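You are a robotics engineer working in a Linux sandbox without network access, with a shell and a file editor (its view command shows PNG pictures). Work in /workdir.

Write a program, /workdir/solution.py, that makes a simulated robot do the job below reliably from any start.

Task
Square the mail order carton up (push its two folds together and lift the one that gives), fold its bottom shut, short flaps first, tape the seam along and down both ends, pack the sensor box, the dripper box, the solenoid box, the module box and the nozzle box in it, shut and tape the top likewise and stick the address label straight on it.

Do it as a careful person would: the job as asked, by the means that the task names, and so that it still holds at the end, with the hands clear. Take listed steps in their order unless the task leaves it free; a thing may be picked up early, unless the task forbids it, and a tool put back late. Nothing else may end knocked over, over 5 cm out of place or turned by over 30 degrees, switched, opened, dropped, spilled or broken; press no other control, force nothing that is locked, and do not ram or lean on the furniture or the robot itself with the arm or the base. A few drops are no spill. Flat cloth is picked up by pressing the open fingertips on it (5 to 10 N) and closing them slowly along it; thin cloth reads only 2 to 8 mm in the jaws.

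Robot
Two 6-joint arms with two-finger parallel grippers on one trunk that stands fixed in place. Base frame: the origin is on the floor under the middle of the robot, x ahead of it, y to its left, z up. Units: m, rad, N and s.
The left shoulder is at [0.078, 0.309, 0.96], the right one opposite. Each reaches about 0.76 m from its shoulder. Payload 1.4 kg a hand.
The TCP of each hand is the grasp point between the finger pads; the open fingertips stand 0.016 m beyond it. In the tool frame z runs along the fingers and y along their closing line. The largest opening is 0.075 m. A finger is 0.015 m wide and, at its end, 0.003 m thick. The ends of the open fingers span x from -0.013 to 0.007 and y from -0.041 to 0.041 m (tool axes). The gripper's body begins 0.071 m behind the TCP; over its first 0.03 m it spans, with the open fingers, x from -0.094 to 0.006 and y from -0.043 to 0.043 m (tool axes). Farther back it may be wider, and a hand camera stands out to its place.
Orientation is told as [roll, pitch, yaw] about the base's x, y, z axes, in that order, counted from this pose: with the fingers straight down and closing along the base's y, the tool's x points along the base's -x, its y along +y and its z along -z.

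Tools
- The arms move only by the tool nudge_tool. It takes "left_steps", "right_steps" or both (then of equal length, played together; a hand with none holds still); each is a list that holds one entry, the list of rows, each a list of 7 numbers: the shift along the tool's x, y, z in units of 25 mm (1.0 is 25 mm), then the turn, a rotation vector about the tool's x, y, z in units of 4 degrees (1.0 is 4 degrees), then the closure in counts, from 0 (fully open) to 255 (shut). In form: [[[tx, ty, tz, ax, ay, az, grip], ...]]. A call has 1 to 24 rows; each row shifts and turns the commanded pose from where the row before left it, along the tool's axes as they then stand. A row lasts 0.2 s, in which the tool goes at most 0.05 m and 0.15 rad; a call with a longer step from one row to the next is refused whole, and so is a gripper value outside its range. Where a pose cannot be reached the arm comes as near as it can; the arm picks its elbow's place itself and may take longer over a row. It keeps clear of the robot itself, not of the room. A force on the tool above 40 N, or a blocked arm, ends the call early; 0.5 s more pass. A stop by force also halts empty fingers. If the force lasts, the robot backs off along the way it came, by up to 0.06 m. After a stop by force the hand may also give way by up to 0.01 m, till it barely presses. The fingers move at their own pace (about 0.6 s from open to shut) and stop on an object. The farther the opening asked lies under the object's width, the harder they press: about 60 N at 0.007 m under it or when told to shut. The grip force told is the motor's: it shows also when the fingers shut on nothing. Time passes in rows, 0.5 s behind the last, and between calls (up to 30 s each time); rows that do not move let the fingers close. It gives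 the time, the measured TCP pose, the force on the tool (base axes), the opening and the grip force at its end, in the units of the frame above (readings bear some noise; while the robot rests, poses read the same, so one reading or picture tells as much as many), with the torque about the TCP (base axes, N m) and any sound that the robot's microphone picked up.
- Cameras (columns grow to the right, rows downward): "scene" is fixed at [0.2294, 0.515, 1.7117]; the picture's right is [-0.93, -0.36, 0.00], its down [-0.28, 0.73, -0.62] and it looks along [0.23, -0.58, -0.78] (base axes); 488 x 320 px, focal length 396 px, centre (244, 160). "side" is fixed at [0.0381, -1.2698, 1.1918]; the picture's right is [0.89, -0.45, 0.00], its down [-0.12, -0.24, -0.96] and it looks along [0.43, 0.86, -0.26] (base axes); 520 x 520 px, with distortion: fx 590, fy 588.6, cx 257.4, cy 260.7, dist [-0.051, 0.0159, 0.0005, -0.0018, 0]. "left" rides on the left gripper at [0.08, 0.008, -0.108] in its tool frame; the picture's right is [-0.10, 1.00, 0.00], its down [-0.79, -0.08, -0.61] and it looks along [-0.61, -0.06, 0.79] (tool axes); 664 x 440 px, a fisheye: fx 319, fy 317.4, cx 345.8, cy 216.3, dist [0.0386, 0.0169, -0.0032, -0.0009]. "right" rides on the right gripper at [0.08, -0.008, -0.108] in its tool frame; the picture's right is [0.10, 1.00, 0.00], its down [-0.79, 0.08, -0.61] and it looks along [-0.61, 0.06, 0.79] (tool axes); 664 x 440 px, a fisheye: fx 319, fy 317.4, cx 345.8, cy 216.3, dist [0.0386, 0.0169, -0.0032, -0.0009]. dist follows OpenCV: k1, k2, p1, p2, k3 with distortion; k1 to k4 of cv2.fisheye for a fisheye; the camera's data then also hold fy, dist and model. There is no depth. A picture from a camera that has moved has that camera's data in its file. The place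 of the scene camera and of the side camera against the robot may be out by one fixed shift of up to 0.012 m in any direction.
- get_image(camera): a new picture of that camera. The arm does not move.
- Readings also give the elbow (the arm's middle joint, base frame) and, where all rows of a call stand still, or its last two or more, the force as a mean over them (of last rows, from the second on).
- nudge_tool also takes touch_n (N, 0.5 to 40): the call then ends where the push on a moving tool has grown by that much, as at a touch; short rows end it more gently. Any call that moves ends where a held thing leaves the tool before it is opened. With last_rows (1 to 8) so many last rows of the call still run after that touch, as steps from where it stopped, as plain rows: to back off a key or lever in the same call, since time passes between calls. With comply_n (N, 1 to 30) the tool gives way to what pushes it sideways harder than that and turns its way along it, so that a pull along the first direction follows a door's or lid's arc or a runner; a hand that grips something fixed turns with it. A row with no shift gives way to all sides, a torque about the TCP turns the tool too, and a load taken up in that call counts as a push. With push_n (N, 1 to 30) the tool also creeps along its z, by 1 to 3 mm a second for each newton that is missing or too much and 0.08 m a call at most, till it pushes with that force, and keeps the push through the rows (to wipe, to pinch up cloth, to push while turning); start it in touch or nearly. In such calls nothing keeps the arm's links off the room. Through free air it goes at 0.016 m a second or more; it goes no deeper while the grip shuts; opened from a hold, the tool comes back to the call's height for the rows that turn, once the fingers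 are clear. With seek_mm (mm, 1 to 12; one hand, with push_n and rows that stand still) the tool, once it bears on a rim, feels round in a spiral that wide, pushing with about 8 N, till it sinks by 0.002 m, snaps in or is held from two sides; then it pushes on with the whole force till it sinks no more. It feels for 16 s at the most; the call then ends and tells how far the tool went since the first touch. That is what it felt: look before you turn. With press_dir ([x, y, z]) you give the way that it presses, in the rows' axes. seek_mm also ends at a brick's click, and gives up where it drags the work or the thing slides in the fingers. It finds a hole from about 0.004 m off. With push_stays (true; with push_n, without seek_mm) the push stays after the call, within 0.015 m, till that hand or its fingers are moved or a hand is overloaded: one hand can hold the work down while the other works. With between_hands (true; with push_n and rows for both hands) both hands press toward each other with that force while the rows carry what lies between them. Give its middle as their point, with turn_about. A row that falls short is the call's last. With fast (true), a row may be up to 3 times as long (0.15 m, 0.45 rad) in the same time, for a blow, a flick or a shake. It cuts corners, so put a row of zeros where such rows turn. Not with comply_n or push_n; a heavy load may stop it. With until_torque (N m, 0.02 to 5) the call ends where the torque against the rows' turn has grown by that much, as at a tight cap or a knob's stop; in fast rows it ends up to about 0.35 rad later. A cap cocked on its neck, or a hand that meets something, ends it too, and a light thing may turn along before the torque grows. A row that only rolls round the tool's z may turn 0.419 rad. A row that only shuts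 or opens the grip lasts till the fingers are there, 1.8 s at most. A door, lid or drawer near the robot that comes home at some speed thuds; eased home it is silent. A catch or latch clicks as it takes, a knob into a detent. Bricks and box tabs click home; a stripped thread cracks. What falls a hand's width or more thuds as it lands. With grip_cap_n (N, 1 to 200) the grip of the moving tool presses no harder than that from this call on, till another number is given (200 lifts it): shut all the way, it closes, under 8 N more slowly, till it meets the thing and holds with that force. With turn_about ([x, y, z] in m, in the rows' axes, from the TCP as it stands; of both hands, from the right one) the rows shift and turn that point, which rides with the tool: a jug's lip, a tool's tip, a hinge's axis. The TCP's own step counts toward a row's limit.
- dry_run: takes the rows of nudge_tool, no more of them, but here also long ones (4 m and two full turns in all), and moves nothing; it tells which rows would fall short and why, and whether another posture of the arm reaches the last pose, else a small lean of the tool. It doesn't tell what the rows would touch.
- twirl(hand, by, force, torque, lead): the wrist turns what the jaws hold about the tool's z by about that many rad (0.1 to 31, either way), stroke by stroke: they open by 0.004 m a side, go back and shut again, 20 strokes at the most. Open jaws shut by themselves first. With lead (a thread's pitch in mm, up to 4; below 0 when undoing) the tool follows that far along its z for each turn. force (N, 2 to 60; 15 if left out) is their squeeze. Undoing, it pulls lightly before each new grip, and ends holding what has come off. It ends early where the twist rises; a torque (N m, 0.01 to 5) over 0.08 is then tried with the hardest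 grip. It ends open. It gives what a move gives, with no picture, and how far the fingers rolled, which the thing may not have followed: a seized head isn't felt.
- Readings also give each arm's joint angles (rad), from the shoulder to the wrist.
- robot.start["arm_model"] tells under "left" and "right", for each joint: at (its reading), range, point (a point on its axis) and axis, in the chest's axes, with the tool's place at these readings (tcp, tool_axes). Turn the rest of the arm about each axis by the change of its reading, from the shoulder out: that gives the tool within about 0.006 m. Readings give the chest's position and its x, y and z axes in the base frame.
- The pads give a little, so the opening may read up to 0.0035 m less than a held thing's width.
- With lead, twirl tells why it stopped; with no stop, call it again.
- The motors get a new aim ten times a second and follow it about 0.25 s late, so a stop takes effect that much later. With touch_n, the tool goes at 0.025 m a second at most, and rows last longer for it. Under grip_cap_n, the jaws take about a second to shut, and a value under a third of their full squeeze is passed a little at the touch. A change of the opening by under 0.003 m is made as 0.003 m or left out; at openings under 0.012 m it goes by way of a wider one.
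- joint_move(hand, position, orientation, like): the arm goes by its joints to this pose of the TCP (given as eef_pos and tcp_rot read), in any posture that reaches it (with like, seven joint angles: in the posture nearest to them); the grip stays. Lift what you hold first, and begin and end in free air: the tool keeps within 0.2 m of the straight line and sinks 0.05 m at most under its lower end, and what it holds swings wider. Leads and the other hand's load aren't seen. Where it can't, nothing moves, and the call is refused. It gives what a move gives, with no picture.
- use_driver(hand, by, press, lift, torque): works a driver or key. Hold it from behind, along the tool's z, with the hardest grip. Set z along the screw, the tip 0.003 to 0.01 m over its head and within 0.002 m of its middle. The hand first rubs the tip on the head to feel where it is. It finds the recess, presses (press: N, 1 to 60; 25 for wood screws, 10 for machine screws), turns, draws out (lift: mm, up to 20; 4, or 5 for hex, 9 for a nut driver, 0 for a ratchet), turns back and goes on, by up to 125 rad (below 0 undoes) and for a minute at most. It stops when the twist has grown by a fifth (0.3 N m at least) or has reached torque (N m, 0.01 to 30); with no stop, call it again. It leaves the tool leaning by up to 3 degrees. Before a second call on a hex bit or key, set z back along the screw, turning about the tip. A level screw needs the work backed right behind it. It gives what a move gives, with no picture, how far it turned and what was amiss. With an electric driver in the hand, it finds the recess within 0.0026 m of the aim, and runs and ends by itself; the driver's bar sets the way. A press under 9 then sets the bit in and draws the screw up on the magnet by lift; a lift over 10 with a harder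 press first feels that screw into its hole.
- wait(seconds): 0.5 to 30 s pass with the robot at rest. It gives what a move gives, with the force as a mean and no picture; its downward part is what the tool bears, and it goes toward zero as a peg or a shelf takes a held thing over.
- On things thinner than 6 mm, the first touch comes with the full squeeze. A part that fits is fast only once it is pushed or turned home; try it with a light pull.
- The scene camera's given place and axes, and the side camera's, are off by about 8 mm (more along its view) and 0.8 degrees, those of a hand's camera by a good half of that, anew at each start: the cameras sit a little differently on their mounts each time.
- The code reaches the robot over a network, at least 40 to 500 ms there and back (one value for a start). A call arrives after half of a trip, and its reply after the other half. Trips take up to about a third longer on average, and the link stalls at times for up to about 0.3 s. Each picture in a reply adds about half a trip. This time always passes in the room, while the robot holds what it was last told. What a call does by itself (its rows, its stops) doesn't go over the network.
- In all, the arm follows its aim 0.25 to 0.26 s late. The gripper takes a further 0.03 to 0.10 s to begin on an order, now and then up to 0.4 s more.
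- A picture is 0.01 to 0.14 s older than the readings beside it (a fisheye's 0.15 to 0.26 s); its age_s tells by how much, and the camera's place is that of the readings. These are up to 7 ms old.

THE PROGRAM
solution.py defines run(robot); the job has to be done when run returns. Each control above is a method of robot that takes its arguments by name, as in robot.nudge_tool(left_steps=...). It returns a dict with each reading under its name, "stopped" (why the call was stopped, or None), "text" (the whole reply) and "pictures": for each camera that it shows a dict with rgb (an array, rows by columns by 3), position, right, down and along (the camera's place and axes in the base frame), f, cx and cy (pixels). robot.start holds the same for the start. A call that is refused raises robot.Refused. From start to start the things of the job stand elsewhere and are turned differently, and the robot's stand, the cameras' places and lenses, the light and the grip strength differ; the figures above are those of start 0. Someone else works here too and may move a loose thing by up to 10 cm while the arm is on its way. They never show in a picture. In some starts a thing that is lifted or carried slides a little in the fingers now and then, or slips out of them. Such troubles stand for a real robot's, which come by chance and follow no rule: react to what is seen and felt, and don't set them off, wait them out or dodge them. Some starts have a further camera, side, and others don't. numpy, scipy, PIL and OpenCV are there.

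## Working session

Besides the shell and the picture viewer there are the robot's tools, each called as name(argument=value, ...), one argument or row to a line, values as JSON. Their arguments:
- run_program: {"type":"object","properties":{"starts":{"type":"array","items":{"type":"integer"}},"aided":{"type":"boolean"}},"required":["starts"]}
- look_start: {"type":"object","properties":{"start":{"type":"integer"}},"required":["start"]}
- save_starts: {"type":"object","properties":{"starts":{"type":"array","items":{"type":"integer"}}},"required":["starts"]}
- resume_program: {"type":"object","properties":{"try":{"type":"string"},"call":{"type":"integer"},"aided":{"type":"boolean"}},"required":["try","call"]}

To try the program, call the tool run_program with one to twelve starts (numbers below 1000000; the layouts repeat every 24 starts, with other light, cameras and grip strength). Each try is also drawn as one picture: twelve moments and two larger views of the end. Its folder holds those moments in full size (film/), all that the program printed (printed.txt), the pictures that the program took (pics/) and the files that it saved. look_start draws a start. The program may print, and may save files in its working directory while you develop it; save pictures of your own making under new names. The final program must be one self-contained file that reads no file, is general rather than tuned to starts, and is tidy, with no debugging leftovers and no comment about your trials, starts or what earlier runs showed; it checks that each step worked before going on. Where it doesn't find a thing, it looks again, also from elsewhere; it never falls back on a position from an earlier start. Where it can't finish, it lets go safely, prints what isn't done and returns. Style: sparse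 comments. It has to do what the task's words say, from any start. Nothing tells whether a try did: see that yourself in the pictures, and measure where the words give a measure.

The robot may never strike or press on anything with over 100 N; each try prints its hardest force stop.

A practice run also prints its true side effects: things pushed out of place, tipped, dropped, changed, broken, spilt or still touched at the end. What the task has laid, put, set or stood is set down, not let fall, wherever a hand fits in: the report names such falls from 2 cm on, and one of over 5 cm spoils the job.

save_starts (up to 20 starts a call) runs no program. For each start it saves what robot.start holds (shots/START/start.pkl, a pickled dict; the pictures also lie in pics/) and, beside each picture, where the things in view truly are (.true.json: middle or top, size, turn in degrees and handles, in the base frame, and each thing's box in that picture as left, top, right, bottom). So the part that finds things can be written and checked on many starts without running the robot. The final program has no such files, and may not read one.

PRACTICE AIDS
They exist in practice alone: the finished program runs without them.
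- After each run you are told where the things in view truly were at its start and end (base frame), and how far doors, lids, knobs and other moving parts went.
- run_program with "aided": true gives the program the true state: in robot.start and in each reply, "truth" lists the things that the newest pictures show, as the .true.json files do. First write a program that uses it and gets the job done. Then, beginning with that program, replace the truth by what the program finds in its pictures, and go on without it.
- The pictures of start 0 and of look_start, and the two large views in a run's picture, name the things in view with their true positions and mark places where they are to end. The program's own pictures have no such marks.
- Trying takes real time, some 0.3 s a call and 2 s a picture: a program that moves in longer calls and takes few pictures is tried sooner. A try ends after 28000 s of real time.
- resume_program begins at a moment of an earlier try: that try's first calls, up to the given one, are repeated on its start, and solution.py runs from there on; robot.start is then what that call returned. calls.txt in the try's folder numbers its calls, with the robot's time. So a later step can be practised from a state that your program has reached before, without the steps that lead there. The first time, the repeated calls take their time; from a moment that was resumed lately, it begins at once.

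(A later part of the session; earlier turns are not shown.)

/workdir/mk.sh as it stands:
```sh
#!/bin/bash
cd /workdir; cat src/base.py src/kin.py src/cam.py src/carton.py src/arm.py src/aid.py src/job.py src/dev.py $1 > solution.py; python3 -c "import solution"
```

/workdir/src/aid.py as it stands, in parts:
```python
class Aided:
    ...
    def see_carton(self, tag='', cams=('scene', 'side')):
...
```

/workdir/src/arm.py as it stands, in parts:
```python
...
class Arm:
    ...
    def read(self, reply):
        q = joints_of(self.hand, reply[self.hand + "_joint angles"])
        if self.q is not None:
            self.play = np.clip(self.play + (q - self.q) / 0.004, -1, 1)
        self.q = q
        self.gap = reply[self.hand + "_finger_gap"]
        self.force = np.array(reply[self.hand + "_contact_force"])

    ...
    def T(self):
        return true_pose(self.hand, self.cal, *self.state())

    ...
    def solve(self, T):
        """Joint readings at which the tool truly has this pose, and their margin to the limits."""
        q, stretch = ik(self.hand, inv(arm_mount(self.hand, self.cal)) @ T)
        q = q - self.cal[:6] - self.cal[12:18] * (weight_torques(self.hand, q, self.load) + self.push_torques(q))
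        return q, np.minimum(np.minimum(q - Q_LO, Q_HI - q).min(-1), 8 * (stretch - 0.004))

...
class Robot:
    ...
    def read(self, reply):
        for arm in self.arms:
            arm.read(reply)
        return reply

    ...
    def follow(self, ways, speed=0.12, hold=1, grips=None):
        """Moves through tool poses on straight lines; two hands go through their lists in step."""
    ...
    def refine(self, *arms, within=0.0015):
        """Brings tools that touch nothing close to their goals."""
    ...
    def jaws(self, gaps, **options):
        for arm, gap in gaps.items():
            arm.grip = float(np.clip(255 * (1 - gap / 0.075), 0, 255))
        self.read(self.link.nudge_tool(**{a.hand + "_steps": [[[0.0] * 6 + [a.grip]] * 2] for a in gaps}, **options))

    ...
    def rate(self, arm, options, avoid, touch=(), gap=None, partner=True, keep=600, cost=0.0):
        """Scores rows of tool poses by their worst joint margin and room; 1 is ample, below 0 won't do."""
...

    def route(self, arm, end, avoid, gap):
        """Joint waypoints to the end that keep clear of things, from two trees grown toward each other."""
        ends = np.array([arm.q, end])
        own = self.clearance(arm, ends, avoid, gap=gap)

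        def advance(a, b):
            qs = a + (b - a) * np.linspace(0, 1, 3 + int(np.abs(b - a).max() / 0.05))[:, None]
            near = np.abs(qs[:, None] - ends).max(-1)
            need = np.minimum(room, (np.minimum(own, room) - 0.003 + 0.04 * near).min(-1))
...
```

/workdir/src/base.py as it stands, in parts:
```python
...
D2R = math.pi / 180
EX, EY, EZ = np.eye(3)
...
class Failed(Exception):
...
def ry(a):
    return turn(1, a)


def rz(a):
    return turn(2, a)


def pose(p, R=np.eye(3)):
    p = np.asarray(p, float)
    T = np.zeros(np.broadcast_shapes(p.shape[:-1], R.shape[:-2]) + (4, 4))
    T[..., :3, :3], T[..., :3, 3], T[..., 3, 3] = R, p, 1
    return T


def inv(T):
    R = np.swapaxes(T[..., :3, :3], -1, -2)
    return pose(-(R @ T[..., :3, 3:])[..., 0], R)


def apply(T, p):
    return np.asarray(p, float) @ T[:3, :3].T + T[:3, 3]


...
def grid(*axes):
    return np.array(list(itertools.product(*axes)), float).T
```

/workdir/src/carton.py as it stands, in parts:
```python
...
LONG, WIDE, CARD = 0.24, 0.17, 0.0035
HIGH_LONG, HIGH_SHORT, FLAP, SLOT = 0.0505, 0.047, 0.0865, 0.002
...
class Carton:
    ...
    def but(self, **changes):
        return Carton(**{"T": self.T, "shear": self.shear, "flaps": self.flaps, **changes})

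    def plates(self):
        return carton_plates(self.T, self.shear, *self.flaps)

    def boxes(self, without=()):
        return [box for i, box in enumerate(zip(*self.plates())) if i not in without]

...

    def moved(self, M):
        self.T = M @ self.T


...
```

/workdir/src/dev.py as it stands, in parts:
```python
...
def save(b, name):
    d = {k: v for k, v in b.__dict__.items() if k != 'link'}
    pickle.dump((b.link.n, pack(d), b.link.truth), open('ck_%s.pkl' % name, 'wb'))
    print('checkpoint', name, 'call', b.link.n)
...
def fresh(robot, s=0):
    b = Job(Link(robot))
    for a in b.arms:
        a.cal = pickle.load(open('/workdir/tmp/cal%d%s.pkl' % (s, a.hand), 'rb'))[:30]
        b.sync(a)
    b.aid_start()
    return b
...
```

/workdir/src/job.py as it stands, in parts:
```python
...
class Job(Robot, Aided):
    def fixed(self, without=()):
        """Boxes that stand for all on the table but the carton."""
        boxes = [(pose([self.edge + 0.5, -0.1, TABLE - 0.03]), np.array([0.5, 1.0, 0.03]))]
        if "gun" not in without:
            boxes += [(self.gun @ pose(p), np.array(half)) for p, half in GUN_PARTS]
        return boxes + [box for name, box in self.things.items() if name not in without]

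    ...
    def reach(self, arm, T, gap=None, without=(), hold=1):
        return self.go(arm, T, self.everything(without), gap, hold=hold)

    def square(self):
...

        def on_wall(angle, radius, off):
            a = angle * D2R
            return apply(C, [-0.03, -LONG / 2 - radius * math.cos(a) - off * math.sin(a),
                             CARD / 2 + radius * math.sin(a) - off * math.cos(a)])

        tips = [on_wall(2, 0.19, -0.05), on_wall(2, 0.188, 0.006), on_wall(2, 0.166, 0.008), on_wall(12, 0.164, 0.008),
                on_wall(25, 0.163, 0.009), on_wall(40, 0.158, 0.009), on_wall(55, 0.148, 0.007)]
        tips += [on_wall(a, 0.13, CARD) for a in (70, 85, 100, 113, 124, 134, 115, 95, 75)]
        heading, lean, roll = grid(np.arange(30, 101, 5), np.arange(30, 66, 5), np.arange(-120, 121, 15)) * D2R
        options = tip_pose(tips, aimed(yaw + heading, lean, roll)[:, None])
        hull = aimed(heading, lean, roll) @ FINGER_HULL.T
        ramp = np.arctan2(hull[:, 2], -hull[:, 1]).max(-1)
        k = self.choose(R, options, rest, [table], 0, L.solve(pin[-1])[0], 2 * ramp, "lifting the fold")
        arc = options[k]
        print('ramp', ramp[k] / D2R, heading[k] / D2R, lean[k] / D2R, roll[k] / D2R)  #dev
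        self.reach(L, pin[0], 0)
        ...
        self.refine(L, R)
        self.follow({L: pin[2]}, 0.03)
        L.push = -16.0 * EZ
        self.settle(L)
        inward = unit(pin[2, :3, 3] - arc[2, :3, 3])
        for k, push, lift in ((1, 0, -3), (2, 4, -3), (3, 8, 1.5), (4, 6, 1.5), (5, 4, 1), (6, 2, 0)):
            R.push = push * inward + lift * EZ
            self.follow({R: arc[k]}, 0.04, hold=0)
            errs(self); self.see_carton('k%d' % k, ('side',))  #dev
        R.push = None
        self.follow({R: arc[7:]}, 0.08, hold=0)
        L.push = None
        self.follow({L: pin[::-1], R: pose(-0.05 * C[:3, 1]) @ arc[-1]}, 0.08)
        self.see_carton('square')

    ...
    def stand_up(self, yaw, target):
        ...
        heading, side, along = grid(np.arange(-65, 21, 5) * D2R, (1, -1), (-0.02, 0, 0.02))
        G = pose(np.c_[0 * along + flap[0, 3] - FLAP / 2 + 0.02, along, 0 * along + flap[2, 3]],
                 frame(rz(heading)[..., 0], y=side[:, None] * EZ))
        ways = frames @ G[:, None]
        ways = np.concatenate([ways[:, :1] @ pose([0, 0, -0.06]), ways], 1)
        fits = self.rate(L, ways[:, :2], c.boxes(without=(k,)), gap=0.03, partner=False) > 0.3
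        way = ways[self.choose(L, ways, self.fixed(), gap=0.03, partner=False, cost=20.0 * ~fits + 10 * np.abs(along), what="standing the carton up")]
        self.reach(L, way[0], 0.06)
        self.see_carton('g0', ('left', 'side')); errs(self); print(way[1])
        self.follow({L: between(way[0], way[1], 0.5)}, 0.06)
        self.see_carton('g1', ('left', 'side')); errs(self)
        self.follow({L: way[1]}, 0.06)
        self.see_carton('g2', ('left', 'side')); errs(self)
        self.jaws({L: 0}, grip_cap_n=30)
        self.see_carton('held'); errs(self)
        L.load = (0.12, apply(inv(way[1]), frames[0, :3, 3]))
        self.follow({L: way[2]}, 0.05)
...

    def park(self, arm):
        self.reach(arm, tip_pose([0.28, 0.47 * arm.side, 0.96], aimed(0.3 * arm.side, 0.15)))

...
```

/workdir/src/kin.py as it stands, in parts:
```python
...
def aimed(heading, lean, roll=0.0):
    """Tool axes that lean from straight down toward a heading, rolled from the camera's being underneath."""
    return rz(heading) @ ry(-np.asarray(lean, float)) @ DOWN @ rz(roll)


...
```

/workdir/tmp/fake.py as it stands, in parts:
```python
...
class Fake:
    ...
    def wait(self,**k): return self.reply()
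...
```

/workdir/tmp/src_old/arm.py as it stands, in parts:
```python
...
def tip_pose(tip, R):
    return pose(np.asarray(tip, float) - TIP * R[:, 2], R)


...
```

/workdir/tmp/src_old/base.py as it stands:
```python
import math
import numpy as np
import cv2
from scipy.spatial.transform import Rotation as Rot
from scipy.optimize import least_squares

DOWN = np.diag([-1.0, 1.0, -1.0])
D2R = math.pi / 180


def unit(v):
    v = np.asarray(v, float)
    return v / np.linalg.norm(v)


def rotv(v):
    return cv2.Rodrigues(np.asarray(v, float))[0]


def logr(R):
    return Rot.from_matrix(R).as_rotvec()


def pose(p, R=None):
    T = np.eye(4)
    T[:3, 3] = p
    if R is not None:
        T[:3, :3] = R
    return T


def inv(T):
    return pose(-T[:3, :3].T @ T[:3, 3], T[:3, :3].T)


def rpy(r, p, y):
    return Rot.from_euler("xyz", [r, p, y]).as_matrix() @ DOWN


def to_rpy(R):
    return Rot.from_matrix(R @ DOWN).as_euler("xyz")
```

```bash
cd /workdir
python3 - <<'E'
s=open('src/arm.py').read()
s=s.replace('''    def route(self''','''    def thread(self, arm, options, avoid, touch, gap, partner=None, cost=0.0, what="a move"):
        """Picks one tool pose for each waypoint, so that all have room and each lies near the one before."""
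        layers = []
        for k, poses in enumerate(options):
            score = self.rate(arm, poses[:, None], avoid[k], touch[k], gap, False if partner is None else partner[k], 900)
            price = np.broadcast_to(cost, options.shape[:2])[k] + 2 * (1 - score) ** 2
            best = np.argsort(price)[:400]
            q, total, back = arm.solve(poses[best])[0], price[best], None
            if layers:
                step = ((q[:, None] - layers[-1][1]) ** 2).sum(-1)
                sums = layers[-1][2] + 2 * step + 4 * step ** 2
                total, back = total + sums.min(1), sums.argmin(1)
            layers.append((best, q, total, back, score[best]))
        i, way, worst = layers[-1][2].argmin(), [], 1.0
        for poses, (best, _, _, back, score) in zip(options[::-1], layers[::-1]):
            way.append(poses[best[i]])
            worst, i = min(worst, score[i]), i if back is None else back[i]
        if worst < 0.6: print('   tight', what, arm.hand, round(worst, 2))  #dev
        if worst < -0.4:
            raise Failed("the %s arm has no posture for %s" % (arm.hand, what))
        return np.array(way[::-1])

    def route(self''')
open('src/arm.py','w').write(s)
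s=open('src/carton.py').read()
s=s.replace('''    def moved(self''','''    def folded(self, end, walls, angle):
        flaps = self.flaps.copy()
        flaps[end, list(walls)] = angle
        return self.but(flaps=flaps)

    def on_flap(self, end, wall, radius, along=0.0, off=0.0):
        """A point on the outer face of a flap, counted from its crease."""
        return apply(self.plates()[0][4 + 4 * end + wall], [(2 * end - 1) * (radius - FLAP / 2), along, -CARD / 2 - off])

    @property
    def upper(self):
        return int(self.T[2, 0] > 0)

    def moved(self''')
open('src/carton.py','w').write(s)
s=open('src/job.py').read()
s=s.replace("            errs(self); self.see_carton('k%d' % k, ('side',))  #dev\n","")
s=s.replace("(70, 85, 100, 113, 124, 134, 115, 95, 75)","(70, 85, 100, 113, 124, 138, 115, 95, 80)")
s=s.replace("self.follow({R: arc[7:]}, 0.08, hold=0)","self.follow({R: arc[7:-3]}, 0.08)\n        self.link.wait(seconds=8)\n        self.follow({R: arc[-3:]}, 0.08, hold=0)")
a=s.index("        self.see_carton('g0'"); b=s.index("    def park")
s=s[:a]+'''        self.refine(L, within=0.004)
        self.follow({L: way[1]}, 0.06)
        self.jaws({L: 0}, grip_cap_n=30)
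        L.load = (0.1, apply(inv(way[1]), frames[0, :3, 3]))
        self.follow({L: way[2:9]}, 0.1)
        L.load = None
        self.follow({L: way[9]}, 0.03)
        self.jaws({L: 0.05}, grip_cap_n=200)
        self.follow({L: pose(0.05 * EZ) @ L.goal @ pose([0, 0, -0.02])}, 0.06)
        self.see_carton('stands')

    def fold_ways(self, walls, steps, gaps):
        """For each hand, fingertip poses that fold one of two facing flaps through (angle, radius, standoff) steps."""
        c, ways, partner = self.carton, {}, None
        end = c.upper
        states = [c.folded(end, walls, angle * D2R) for angle, _, _ in steps]
        walls = sorted(walls, key=lambda i: -c.plates()[0][i, 1, 3])
        for arm, wall in zip(self.arms, walls):
            tips = np.array([s.on_flap(end, wall, radius, 0, off) for s, (_, radius, off) in zip(states, steps)])
            heading, lean, roll = grid(np.arange(-75, 76, 15), np.arange(10, 81, 10), np.arange(-105, 106, 15)) * D2R
            A = aimed(arm.heading(tips[0]) + heading, lean, roll)
            k = 4 + 4 * end + wall
            inward = np.array([s.plates()[0][k, :3, 2] for s in states])
            ways[arm] = self.thread(arm, tip_pose(tips[:, None], A), [self.fixed() + s.boxes(without=(k,)) for s in states],
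                                    [[s.boxes()[k]] for s in states], gaps[arm], partner, 1 - inward @ A[:, :, 2].T,
                                    "folding a flap")
            partner = arm.solve(ways[arm])[0]
        return ways

'''+s[b:]
open('src/job.py','w').write(s)
E
cat > exp9.py <<'E'
def run(robot):
    b=fresh(robot); L,R=b.arms
    b.square(); b.park(R); save(b,'sq')
    b.stand_up(0.45,(0.475,-0.15)); save(b,'up')
    steps=[(0,0.07,0.025),(0,0.07,0),(22,0.07,0),(45,0.07,0),(68,0.068,0),(90,0.065,0),(115,0.06,0),(140,0.055,0)]
    w=b.fold_ways((1,3),steps,{L:0,R:0})
    for a in b.arms: b.reach(a,w[a][0],0)
    b.refine(L,R,within=0.003)
    for i,j in ((1,3),(3,4),(4,6),(6,8)):
        b.follow({a:w[a][i:j] for a in b.arms},0.06,hold=2); b.see_carton('f%d'%j); errs(b)
    b.link.wait(seconds=6); b.see_carton('held')
    b.follow({a:w[a][6:0:-1] for a in b.arms},0.08,hold=2); b.see_carton('back')
    save(b,'short')
E
cat > tmp/t.py <<'E'
exec(open('/workdir/tmp/fake.py').read())
def see(self,tag='',cams=()):
    c=self.carton
    if tag=='square': c.shear=90*D2R
    if tag=='stands': c.T=pose([0.475,-0.15,0.877],rz(0.45)@ry(math.pi/2))@inv(c.middle)@c.T
Job.see_carton=see
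def errs(b): print(b.left.q,b.right.q)
os.chdir('/workdir/tmp'); t=time.time(); f=Fake(); run(f); print(time.time()-t,f.rows)
E
./mk.sh exp9.py; python3 tmp/t.py
```

```text
ramp 67.78557080977265 50.0 50.0 45.0
checkpoint sq call 22
   tight standing the carton up left 0.36 0.07
checkpoint up call 30
[-0.709  0.512 -0.391 -0.8    0.359  0.505] [-0.035  0.524 -0.436 -0.457 -0.598 -0.728]
[-0.729  0.605 -0.476 -0.817  0.347  0.488] [ 0.094  0.515 -0.421 -0.42  -0.414 -0.906]
[-0.743  0.673 -0.388 -0.974  0.339  0.476] [ 0.185  0.641 -0.458 -0.345 -0.302 -1.121]
[-0.815  0.894 -0.715 -0.579  0.079  0.503] [ 0.124  0.687 -0.361 -0.47  -0.31  -1.185]
checkpoint short call 40
2.0614407062530518 318
```

```bash
cd /workdir && ls . src tmp runs && wc -l src/*.py exp9.py
```

```text
.:
exp1.py
exp10.py
exp11.py
exp12.py
exp13.py
exp14.py
exp2.py
exp3.py
exp4.py
exp5.py
exp6.py
exp7.py
exp8.py
exp9.py
last.sh
mk.sh
mont.py
pics
runs
shots
solution.py
src
start0
tmp

runs:
003_start0
004_start0
004_start3
005_start0
006_start0
007_start0
008_start0
009_start0
010_start0
011_start0
012_start0
013_start0
014_start0
015_start0
016_start0
017_start0
018_start0
019_start0
020_start0
021_start0
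022_start0
023_start0
024_start0
025_start0

src:
aid.py
arm.py
base.py
cam.py
carton.py
dev.py
job.py
kin.py

tmp:
a.py
all0.png
all1.png
allside.png
body.py
cal0left.pkl
cal0right.pkl
cal3left.pkl
cal3right.pkl
ck_short.pkl
ck_sq.pkl
ck_up.pkl
fake.py
fing.py
fit0.pkl
fit1.py
fit2.py
fit3.pkl
fit3.py
fleft.png
fright.png
g.py
gleft.png
gright.png
k.py
kc.py
kg.py
ld.py
lib.py
m.png
m2.png
o.py
ortho.py
ortho0.png
ortho1.png
r0_left.png
r0_right.png
r0_scene.png
r0_side.png
r10_left.png
r10_right.png
r10_scene.png
r10_side.png
r11_left.png
r11_right.png
r11_scene.png
r11_side.png
r12_left.png
r12_right.png
r12_scene.png
r12_side.png
r13_left.png
r13_right.png
r13_scene.png
r13_side.png
r14_left.png
r14_right.png
r14_scene.png
r14_side.png
r15_left.png
r15_right.png
r15_scene.png
r15_side.png
r16_left.png
r16_right.png
r16_scene.png
r16_side.png
r17_left.png
r17_right.png
r17_scene.png
r17_side.png
r18_left.png
r18_right.png
r18_scene.png
r18_side.png
r19_left.png
r19_right.png
r19_scene.png
r19_side.png
r1_left.png
r1_right.png
r1_scene.png
r1_side.png
r20_left.png
r20_right.png
r20_scene.png
r20_side.png
r21_left.png
r21_right.png
r21_scene.png
r21_side.png
r22_left.png
r22_right.png
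r22_scene.png
r22_side.png
r23_left.png
r23_right.png
r23_scene.png
r23_side.png
r2_left.png
r2_right.png
r2_scene.png
r2_side.png
r3_left.png
r3_right.png
r3_scene.png
r3_side.png
r4_left.png
r4_right.png
r4_scene.png
r4_side.png
r5_left.png
r5_right.png
r5_scene.png
r5_side.png
r6_left.png
r6_right.png
r6_scene.png
r6_side.png
r7_left.png
r7_right.png
r7_scene.png
r7_side.png
r8_left.png
r8_right.png
r8_scene.png
r8_side.png
r9_left.png
r9_right.png
r9_scene.png
r9_side.png
s0_left.png
s0_right.png
s0_scene.png
s0_side.png
src_old
t.py
t2.py
   41 src/aid.py
  349 src/arm.py
   91 src/base.py
   59 src/cam.py
  123 src/carton.py
   59 src/dev.py
  185 src/job.py
   68 src/kin.py
   13 exp9.py
  988 total
```

```bash
cd /workdir && cat src/base.py src/kin.py src/cam.py src/carton.py
```

```text
import itertools
import math

import cv2
import numpy as np
from scipy.optimize import least_squares
from scipy.spatial.transform import Rotation as Rot

D2R = math.pi / 180
EX, EY, EZ = np.eye(3)
DOWN = np.diag([-1.0, 1.0, -1.0])


class Failed(Exception):
    pass


def norm(v):
    return np.linalg.norm(v, axis=-1)


def unit(v):
    v = np.asarray(v, float)
    return v / norm(v)[..., None]


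def rotv(v):
    return cv2.Rodrigues(np.asarray(v, float))[0]


def logr(R):
    return Rot.from_matrix(R).as_rotvec()


def turn(axis, angle):
    angle = np.asarray(angle, float)
    R = np.zeros(angle.shape + (3, 3))
    i, j = (axis + 1) % 3, (axis + 2) % 3
    R[..., axis, axis] = 1
    R[..., i, i] = R[..., j, j] = np.cos(angle)
    R[..., j, i] = np.sin(angle)
    R[..., i, j] = -R[..., j, i]
    return R


def rx(a):
    return turn(0, a)


def ry(a):
    return turn(1, a)


def rz(a):
    return turn(2, a)


def pose(p, R=np.eye(3)):
    p = np.asarray(p, float)
    T = np.zeros(np.broadcast_shapes(p.shape[:-1], R.shape[:-2]) + (4, 4))
    T[..., :3, :3], T[..., :3, 3], T[..., 3, 3] = R, p, 1
    return T


def inv(T):
    R = np.swapaxes(T[..., :3, :3], -1, -2)
    return pose(-(R @ T[..., :3, 3:])[..., 0], R)


def apply(T, p):
    return np.asarray(p, float) @ T[:3, :3].T + T[:3, 3]


def small(x):
    return pose(x[:3], rotv(x[3:6]))


def between(A, B, t):
    return pose(A[:3, 3] + (B[:3, 3] - A[:3, 3]) * t, A[:3, :3] @ rotv(logr(A[:3, :3].T @ B[:3, :3]) * t))


def apart(A, B):
    return norm(A[:3, 3] - B[:3, 3]), norm(logr(A[:3, :3].T @ B[:3, :3]))


def wrap(a, period=2 * math.pi):
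    return (a + period / 2) % period - period / 2


def grid(*axes):
    return np.array(list(itertools.product(*axes)), float).T


# ---------------------------------------------------------------- kinematics
SIDE = {"left": 1.0, "right": -1.0}
UPPER, FORE, FORE_UP, WRIST, HAND, HAND_OFF, TIP = 0.264, 0.245, 0.06, 0.074, 0.1663, 0.044, 0.016
Q_LO = np.array([-2.5, -1.536, -1.30, -3.107, -1.536, -2.059])
Q_HI = np.array([2.5, 2.059, 1.484, -0.035, 1.536, 2.059])


def joints_of(hand, angles):
    a, s = angles, -SIDE[hand]
    return np.array([s * a[0], a[1], a[3] - math.pi / 2, a[4] - math.pi / 2, s * (a[5] - math.pi / 2), s * a[6]])


def chain(hand, q):
    """Points on the six joint axes, the axes, and the tool pose."""
    R0 = rz(q[..., 0])
    R1 = R0 @ ry(q[..., 1])
    R2 = R1 @ ry(q[..., 2])
    R3 = R2 @ ry(q[..., 3])
    R = R3 @ rx(-q[..., 4]) @ rz(-q[..., 5]) @ DOWN
    p0 = np.array([0.06, 0.3 * SIDE[hand], 0.96]) + 0 * R0[..., 0]
    p1 = p0 + 0.02 * R0[..., 0]
    p2 = p1 + UPPER * R1[..., 2]
    p3 = p2 + FORE * R2[..., 0] + FORE_UP * R2[..., 2]
    p4 = p3 - WRIST * R3[..., 2]
    n = R0[..., 1]
    return (np.stack([p0, p1, p2, p3, p4, p4], -2), np.stack([R0[..., 2], n, n, n, -R3[..., 0], R[..., 2]], -2),
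            pose(p4 + HAND * R[..., 2] + HAND_OFF * R[..., 0], R))


def fk(hand, q):
    return chain(hand, q)[2]


def ik(hand, T):
    """Joint angles for a tool pose, and how much farther the arm could stretch."""
    R = T[..., :3, :3]
    w = T[..., :3, 3] - HAND * R[..., 2] - HAND_OFF * R[..., 0] - [0.06, 0.3 * SIDE[hand], 0.96]
    q0 = np.arctan2(w[..., 1], w[..., 0])
    M = rz(-q0) @ R @ DOWN
    tilt = wrap(np.arctan2(M[..., 0, 2], M[..., 2, 2]) + 1) - 1
    q4 = np.arcsin(np.clip(M[..., 1, 2], -1, 1))
    q5 = -np.arctan2(M[..., 1, 0], M[..., 1, 1])
    r = np.hypot(w[..., 0], w[..., 1]) - 0.02 + WRIST * np.sin(tilt)
    z = w[..., 2] + WRIST * np.cos(tilt)
    fore, d = math.hypot(FORE, FORE_UP), np.hypot(r, z)
    bend = np.arccos(np.clip((d * d - UPPER ** 2 - fore ** 2) / (2 * UPPER * fore), -1, 1))
    q1 = np.arctan2(r, z) - np.arctan2(fore * np.sin(bend), UPPER + fore * np.cos(bend))
    q2 = bend - math.atan2(FORE, FORE_UP)
    return np.stack([q0, q1, q2, tilt - q1 - q2, q4, q5], -1), UPPER + fore - d


def frame(z, x=None, y=None):
    """Tool axes with the fingers along z and the x (or y) axis as near as can be to the given one."""
    z = unit(z)
    y = unit(np.cross(z, x if y is None else np.cross(y, z)))
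    z = z + 0 * y
    return np.stack([np.cross(y, z), y, z], -1)


def aimed(heading, lean, roll=0.0):
    """Tool axes that lean from straight down toward a heading, rolled from the camera's being underneath."""
    return rz(heading) @ ry(-np.asarray(lean, float)) @ DOWN @ rz(roll)


def tip_pose(tip, R):
    return pose(np.asarray(tip, float) - TIP * R[..., 2], R)


# ---------------------------------------------------------------- cameras
class View:
    """One picture with its camera model; T is the camera's pose (x right, y down, z along)."""

    def __init__(self, pic):
        self.rgb = pic["rgb"]
        self.h, self.w = self.rgb.shape[:2]
        self.f = np.array([pic["f"], pic.get("fy", pic["f"])], float)
        self.c = np.array([pic["cx"], pic["cy"]], float)
        self.model = pic.get("model")
        self.dist = np.array(pic.get("dist", [0] * 5), float)
        u, _, vt = np.linalg.svd(np.array([pic["right"], pic["down"], pic["along"]], float).T)
        self.T = pose(pic["position"], u @ vt)

    def _bend(self, th):
        k, t2 = self.dist, th * th
        return th * (1 + t2 * (k[0] + t2 * (k[1] + t2 * (k[2] + t2 * k[3]))))

    def project(self, pts, T=None):
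        T = self.T if T is None else T
        p = (np.asarray(pts, float) - T[:3, 3]) @ T[:3, :3]
        if self.model == "fisheye":
            r = np.hypot(p[..., 0], p[..., 1]) + 1e-12
            xy = p[..., :2] * (self._bend(np.minimum(np.arctan2(r, p[..., 2]), 1.7)) / r)[..., None]
        else:
            xy = p[..., :2] / np.maximum(p[..., 2:], 1e-3)
            r2 = np.minimum((xy ** 2).sum(-1, keepdims=True), 2.0)
            xy = xy * (1 + r2 * (self.dist[0] + r2 * self.dist[1]))
        return xy * self.f + self.c

    def rays(self, uv):
        xy = (np.asarray(uv, float) - self.c) / self.f
        if self.model == "fisheye":
            rd = np.linalg.norm(xy, axis=-1, keepdims=True) + 1e-12
            th = rd.copy()
            for _ in range(8):
                th = th * rd / self._bend(th)
            d = np.concatenate([xy / rd * np.sin(th), np.cos(th)], -1)
        else:
            und = xy
            for _ in range(5):
                r2 = (und ** 2).sum(-1, keepdims=True)
                und = xy / (1 + r2 * (self.dist[0] + r2 * self.dist[1]))
            d = np.concatenate([und, np.ones_like(und[..., :1])], -1)
            d /= np.linalg.norm(d, axis=-1, keepdims=True)
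        return d @ self.T[:3, :3].T

    def on_plane(self, uv, z):
        d = self.rays(uv)
        return self.T[:3, 3] + d * ((z - self.T[2, 3]) / np.minimum(d[..., 2:], -1e-3))

    def sample(self, img, uv, border=0):
        uv = np.asarray(uv, np.float32)
        flat = uv.reshape(-1, 2) if uv.ndim != 3 else None
        m = uv if flat is None else flat[None]
        out = cv2.remap(img, m[..., 0], m[..., 1], cv2.INTER_LINEAR, borderValue=(border,) * 3)
        return out if flat is None else out[0].reshape(uv.shape[:-1] + img.shape[2:])


# ---------------------------------------------------------------- the carton's shape
TABLE = 0.74
LONG, WIDE, CARD = 0.24, 0.17, 0.0035
HIGH_LONG, HIGH_SHORT, FLAP, SLOT = 0.0505, 0.047, 0.0865, 0.002
WALLS = ("front", "right", "back", "left")


def wall_frames(shear):
    """Wall frames in the carton's frame: x from bottom to top, z inward, origin on the card's mid-plane."""
    c, s = math.cos(shear), math.sin(shear)
    corners = np.array([[0, LONG / 2, 0], [0, -LONG / 2, 0], [0, -LONG / 2 - WIDE * c, WIDE * s],
                        [0, LONG / 2 - WIDE * c, WIDE * s]]) + [0, 0, CARD / 2]
    frames = []
    for i, turn in enumerate((0, -shear, math.pi, math.pi - shear)):
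        R = rx(turn)
        frames.append(pose((corners[i] + corners[(i + 1) % 4]) / 2 - R[:, 2] * CARD / 2, R))
    return frames


def carton_plates(T, shear, bottom, top):
    """Poses and half sizes of the four walls, the four bottom flaps and the four top flaps."""
    poses, halves = [None] * 12, [None] * 12
    for i, W in enumerate(wall_frames(shear)):
        W = T @ W
        high, half = (HIGH_SHORT, WIDE / 2) if i % 2 else (HIGH_LONG, LONG / 2)
        poses[i], halves[i] = W, (high, half, CARD / 2)
        for k, end, angle in ((4, -1, bottom[i]), (8, 1, top[i])):
            R = ry(-end * angle)
            poses[k + i] = W @ pose(np.array([end * high, 0, 0]) + end * FLAP / 2 * R[:, 0], R)
            halves[k + i] = (FLAP / 2, half - SLOT, CARD / 2)
    return np.array(poses), np.array(halves)


class Carton:
    """Its frame lies in the front wall: x runs from bottom to top, y along the seams, z toward the back wall."""

    def __init__(self, T, shear=2 * D2R, flaps=np.zeros((2, 4))):
        self.T, self.shear, self.flaps = T, shear, np.array(flaps, float)

    def but(self, **changes):
        return Carton(**{"T": self.T, "shear": self.shear, "flaps": self.flaps, **changes})

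    def plates(self):
        return carton_plates(self.T, self.shear, *self.flaps)

    def boxes(self, without=()):
        return [box for i, box in enumerate(zip(*self.plates())) if i not in without]

    @property
    def middle(self):
        return self.T @ pose([0, -WIDE / 2 * math.cos(self.shear), CARD / 2 + WIDE / 2 * math.sin(self.shear)])

    def folded(self, end, walls, angle):
        flaps = self.flaps.copy()
        flaps[end, list(walls)] = angle
        return self.but(flaps=flaps)

    def on_flap(self, end, wall, radius, along=0.0, off=0.0):
        """A point on the outer face of a flap, counted from its crease."""
        return apply(self.plates()[0][4 + 4 * end + wall], [(2 * end - 1) * (radius - FLAP / 2), along, -CARD / 2 - off])

    @property
    def upper(self):
        return int(self.T[2, 0] > 0)

    def moved(self, M):
        self.T = M @ self.T


def hit_depth(origin, dirs, poses, halves):
    """Distance along each ray to each box (inf where it misses)."""
    o = np.einsum("bij,bi->bj", poses[:, :3, :3], origin - poses[:, :3, 3])
    d = np.einsum("ni,bij->nbj", dirs, poses[:, :3, :3])
    d = np.where(np.abs(d) < 1e-9, 1e-9, d)
    a, b = (-halves - o) / d, (halves - o) / d
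    near, far = np.minimum(a, b).max(-1), np.maximum(a, b).min(-1)
    return np.where((near <= far) & (far > 0), np.maximum(near, 0), np.inf)


def edge_samples(halves, step):
    """Points along the boxes' edges: box index, place and direction in the box's frame."""
    idx, pts, dirs = [], [], []
    for b, h in enumerate(halves):
        for a in range(3):
            if h[a] < 0.005:
                continue
            n = max(2, int(2 * h[a] / step))
            for s1 in (-1, 1):
                for s2 in (-1, 1):
                    p = np.zeros((n, 3))
                    p[:, a] = (np.arange(n) + 0.5) / n * 2 - 1
                    p[:, (a + 1) % 3], p[:, (a + 2) % 3] = s1, s2
                    pts.append(p * h)
                    dirs.append(np.tile(np.eye(3)[a], (n, 1)))
                    idx += [b] * n
    return np.array(idx), np.vstack(pts), np.vstack(dirs)


def place(poses, idx, pts):
    return np.einsum("nij,nj->ni", poses[idx, :3, :3], pts) + poses[idx, :3, 3]


def outline(view, poses, halves, step=0.008):
    """Edge samples that lie on the boxes' silhouette in this view, with their outward picture normals."""
    idx, pts, dirs = edge_samples(halves, step)
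    P = place(poses, idx, pts)
    uv = view.project(P)
    tan = view.project(place(poses, idx, pts + dirs * 0.002)) - uv
    size = np.linalg.norm(tan, axis=1)
    keep = (uv[:, 0] > 6) & (uv[:, 0] < view.w - 7) & (uv[:, 1] > 6) & (uv[:, 1] < view.h - 7) & (size > 0.15)
    idx, pts, uv, tan = idx[keep], pts[keep], uv[keep], tan[keep] / size[keep, None]
    n = np.stack([-tan[:, 1], tan[:, 0]], 1)
    eye = view.T[:3, 3]

    def covered(off):
        return np.isfinite(hit_depth(eye, view.rays(uv + n * off), poses, halves)).any(1)

    plus, minus = covered(0.1) | covered(3.0), covered(-0.1) | covered(-3.0)
    keep = plus != minus
    n[plus] *= -1
    return idx[keep], pts[keep], uv[keep], n[keep]
```

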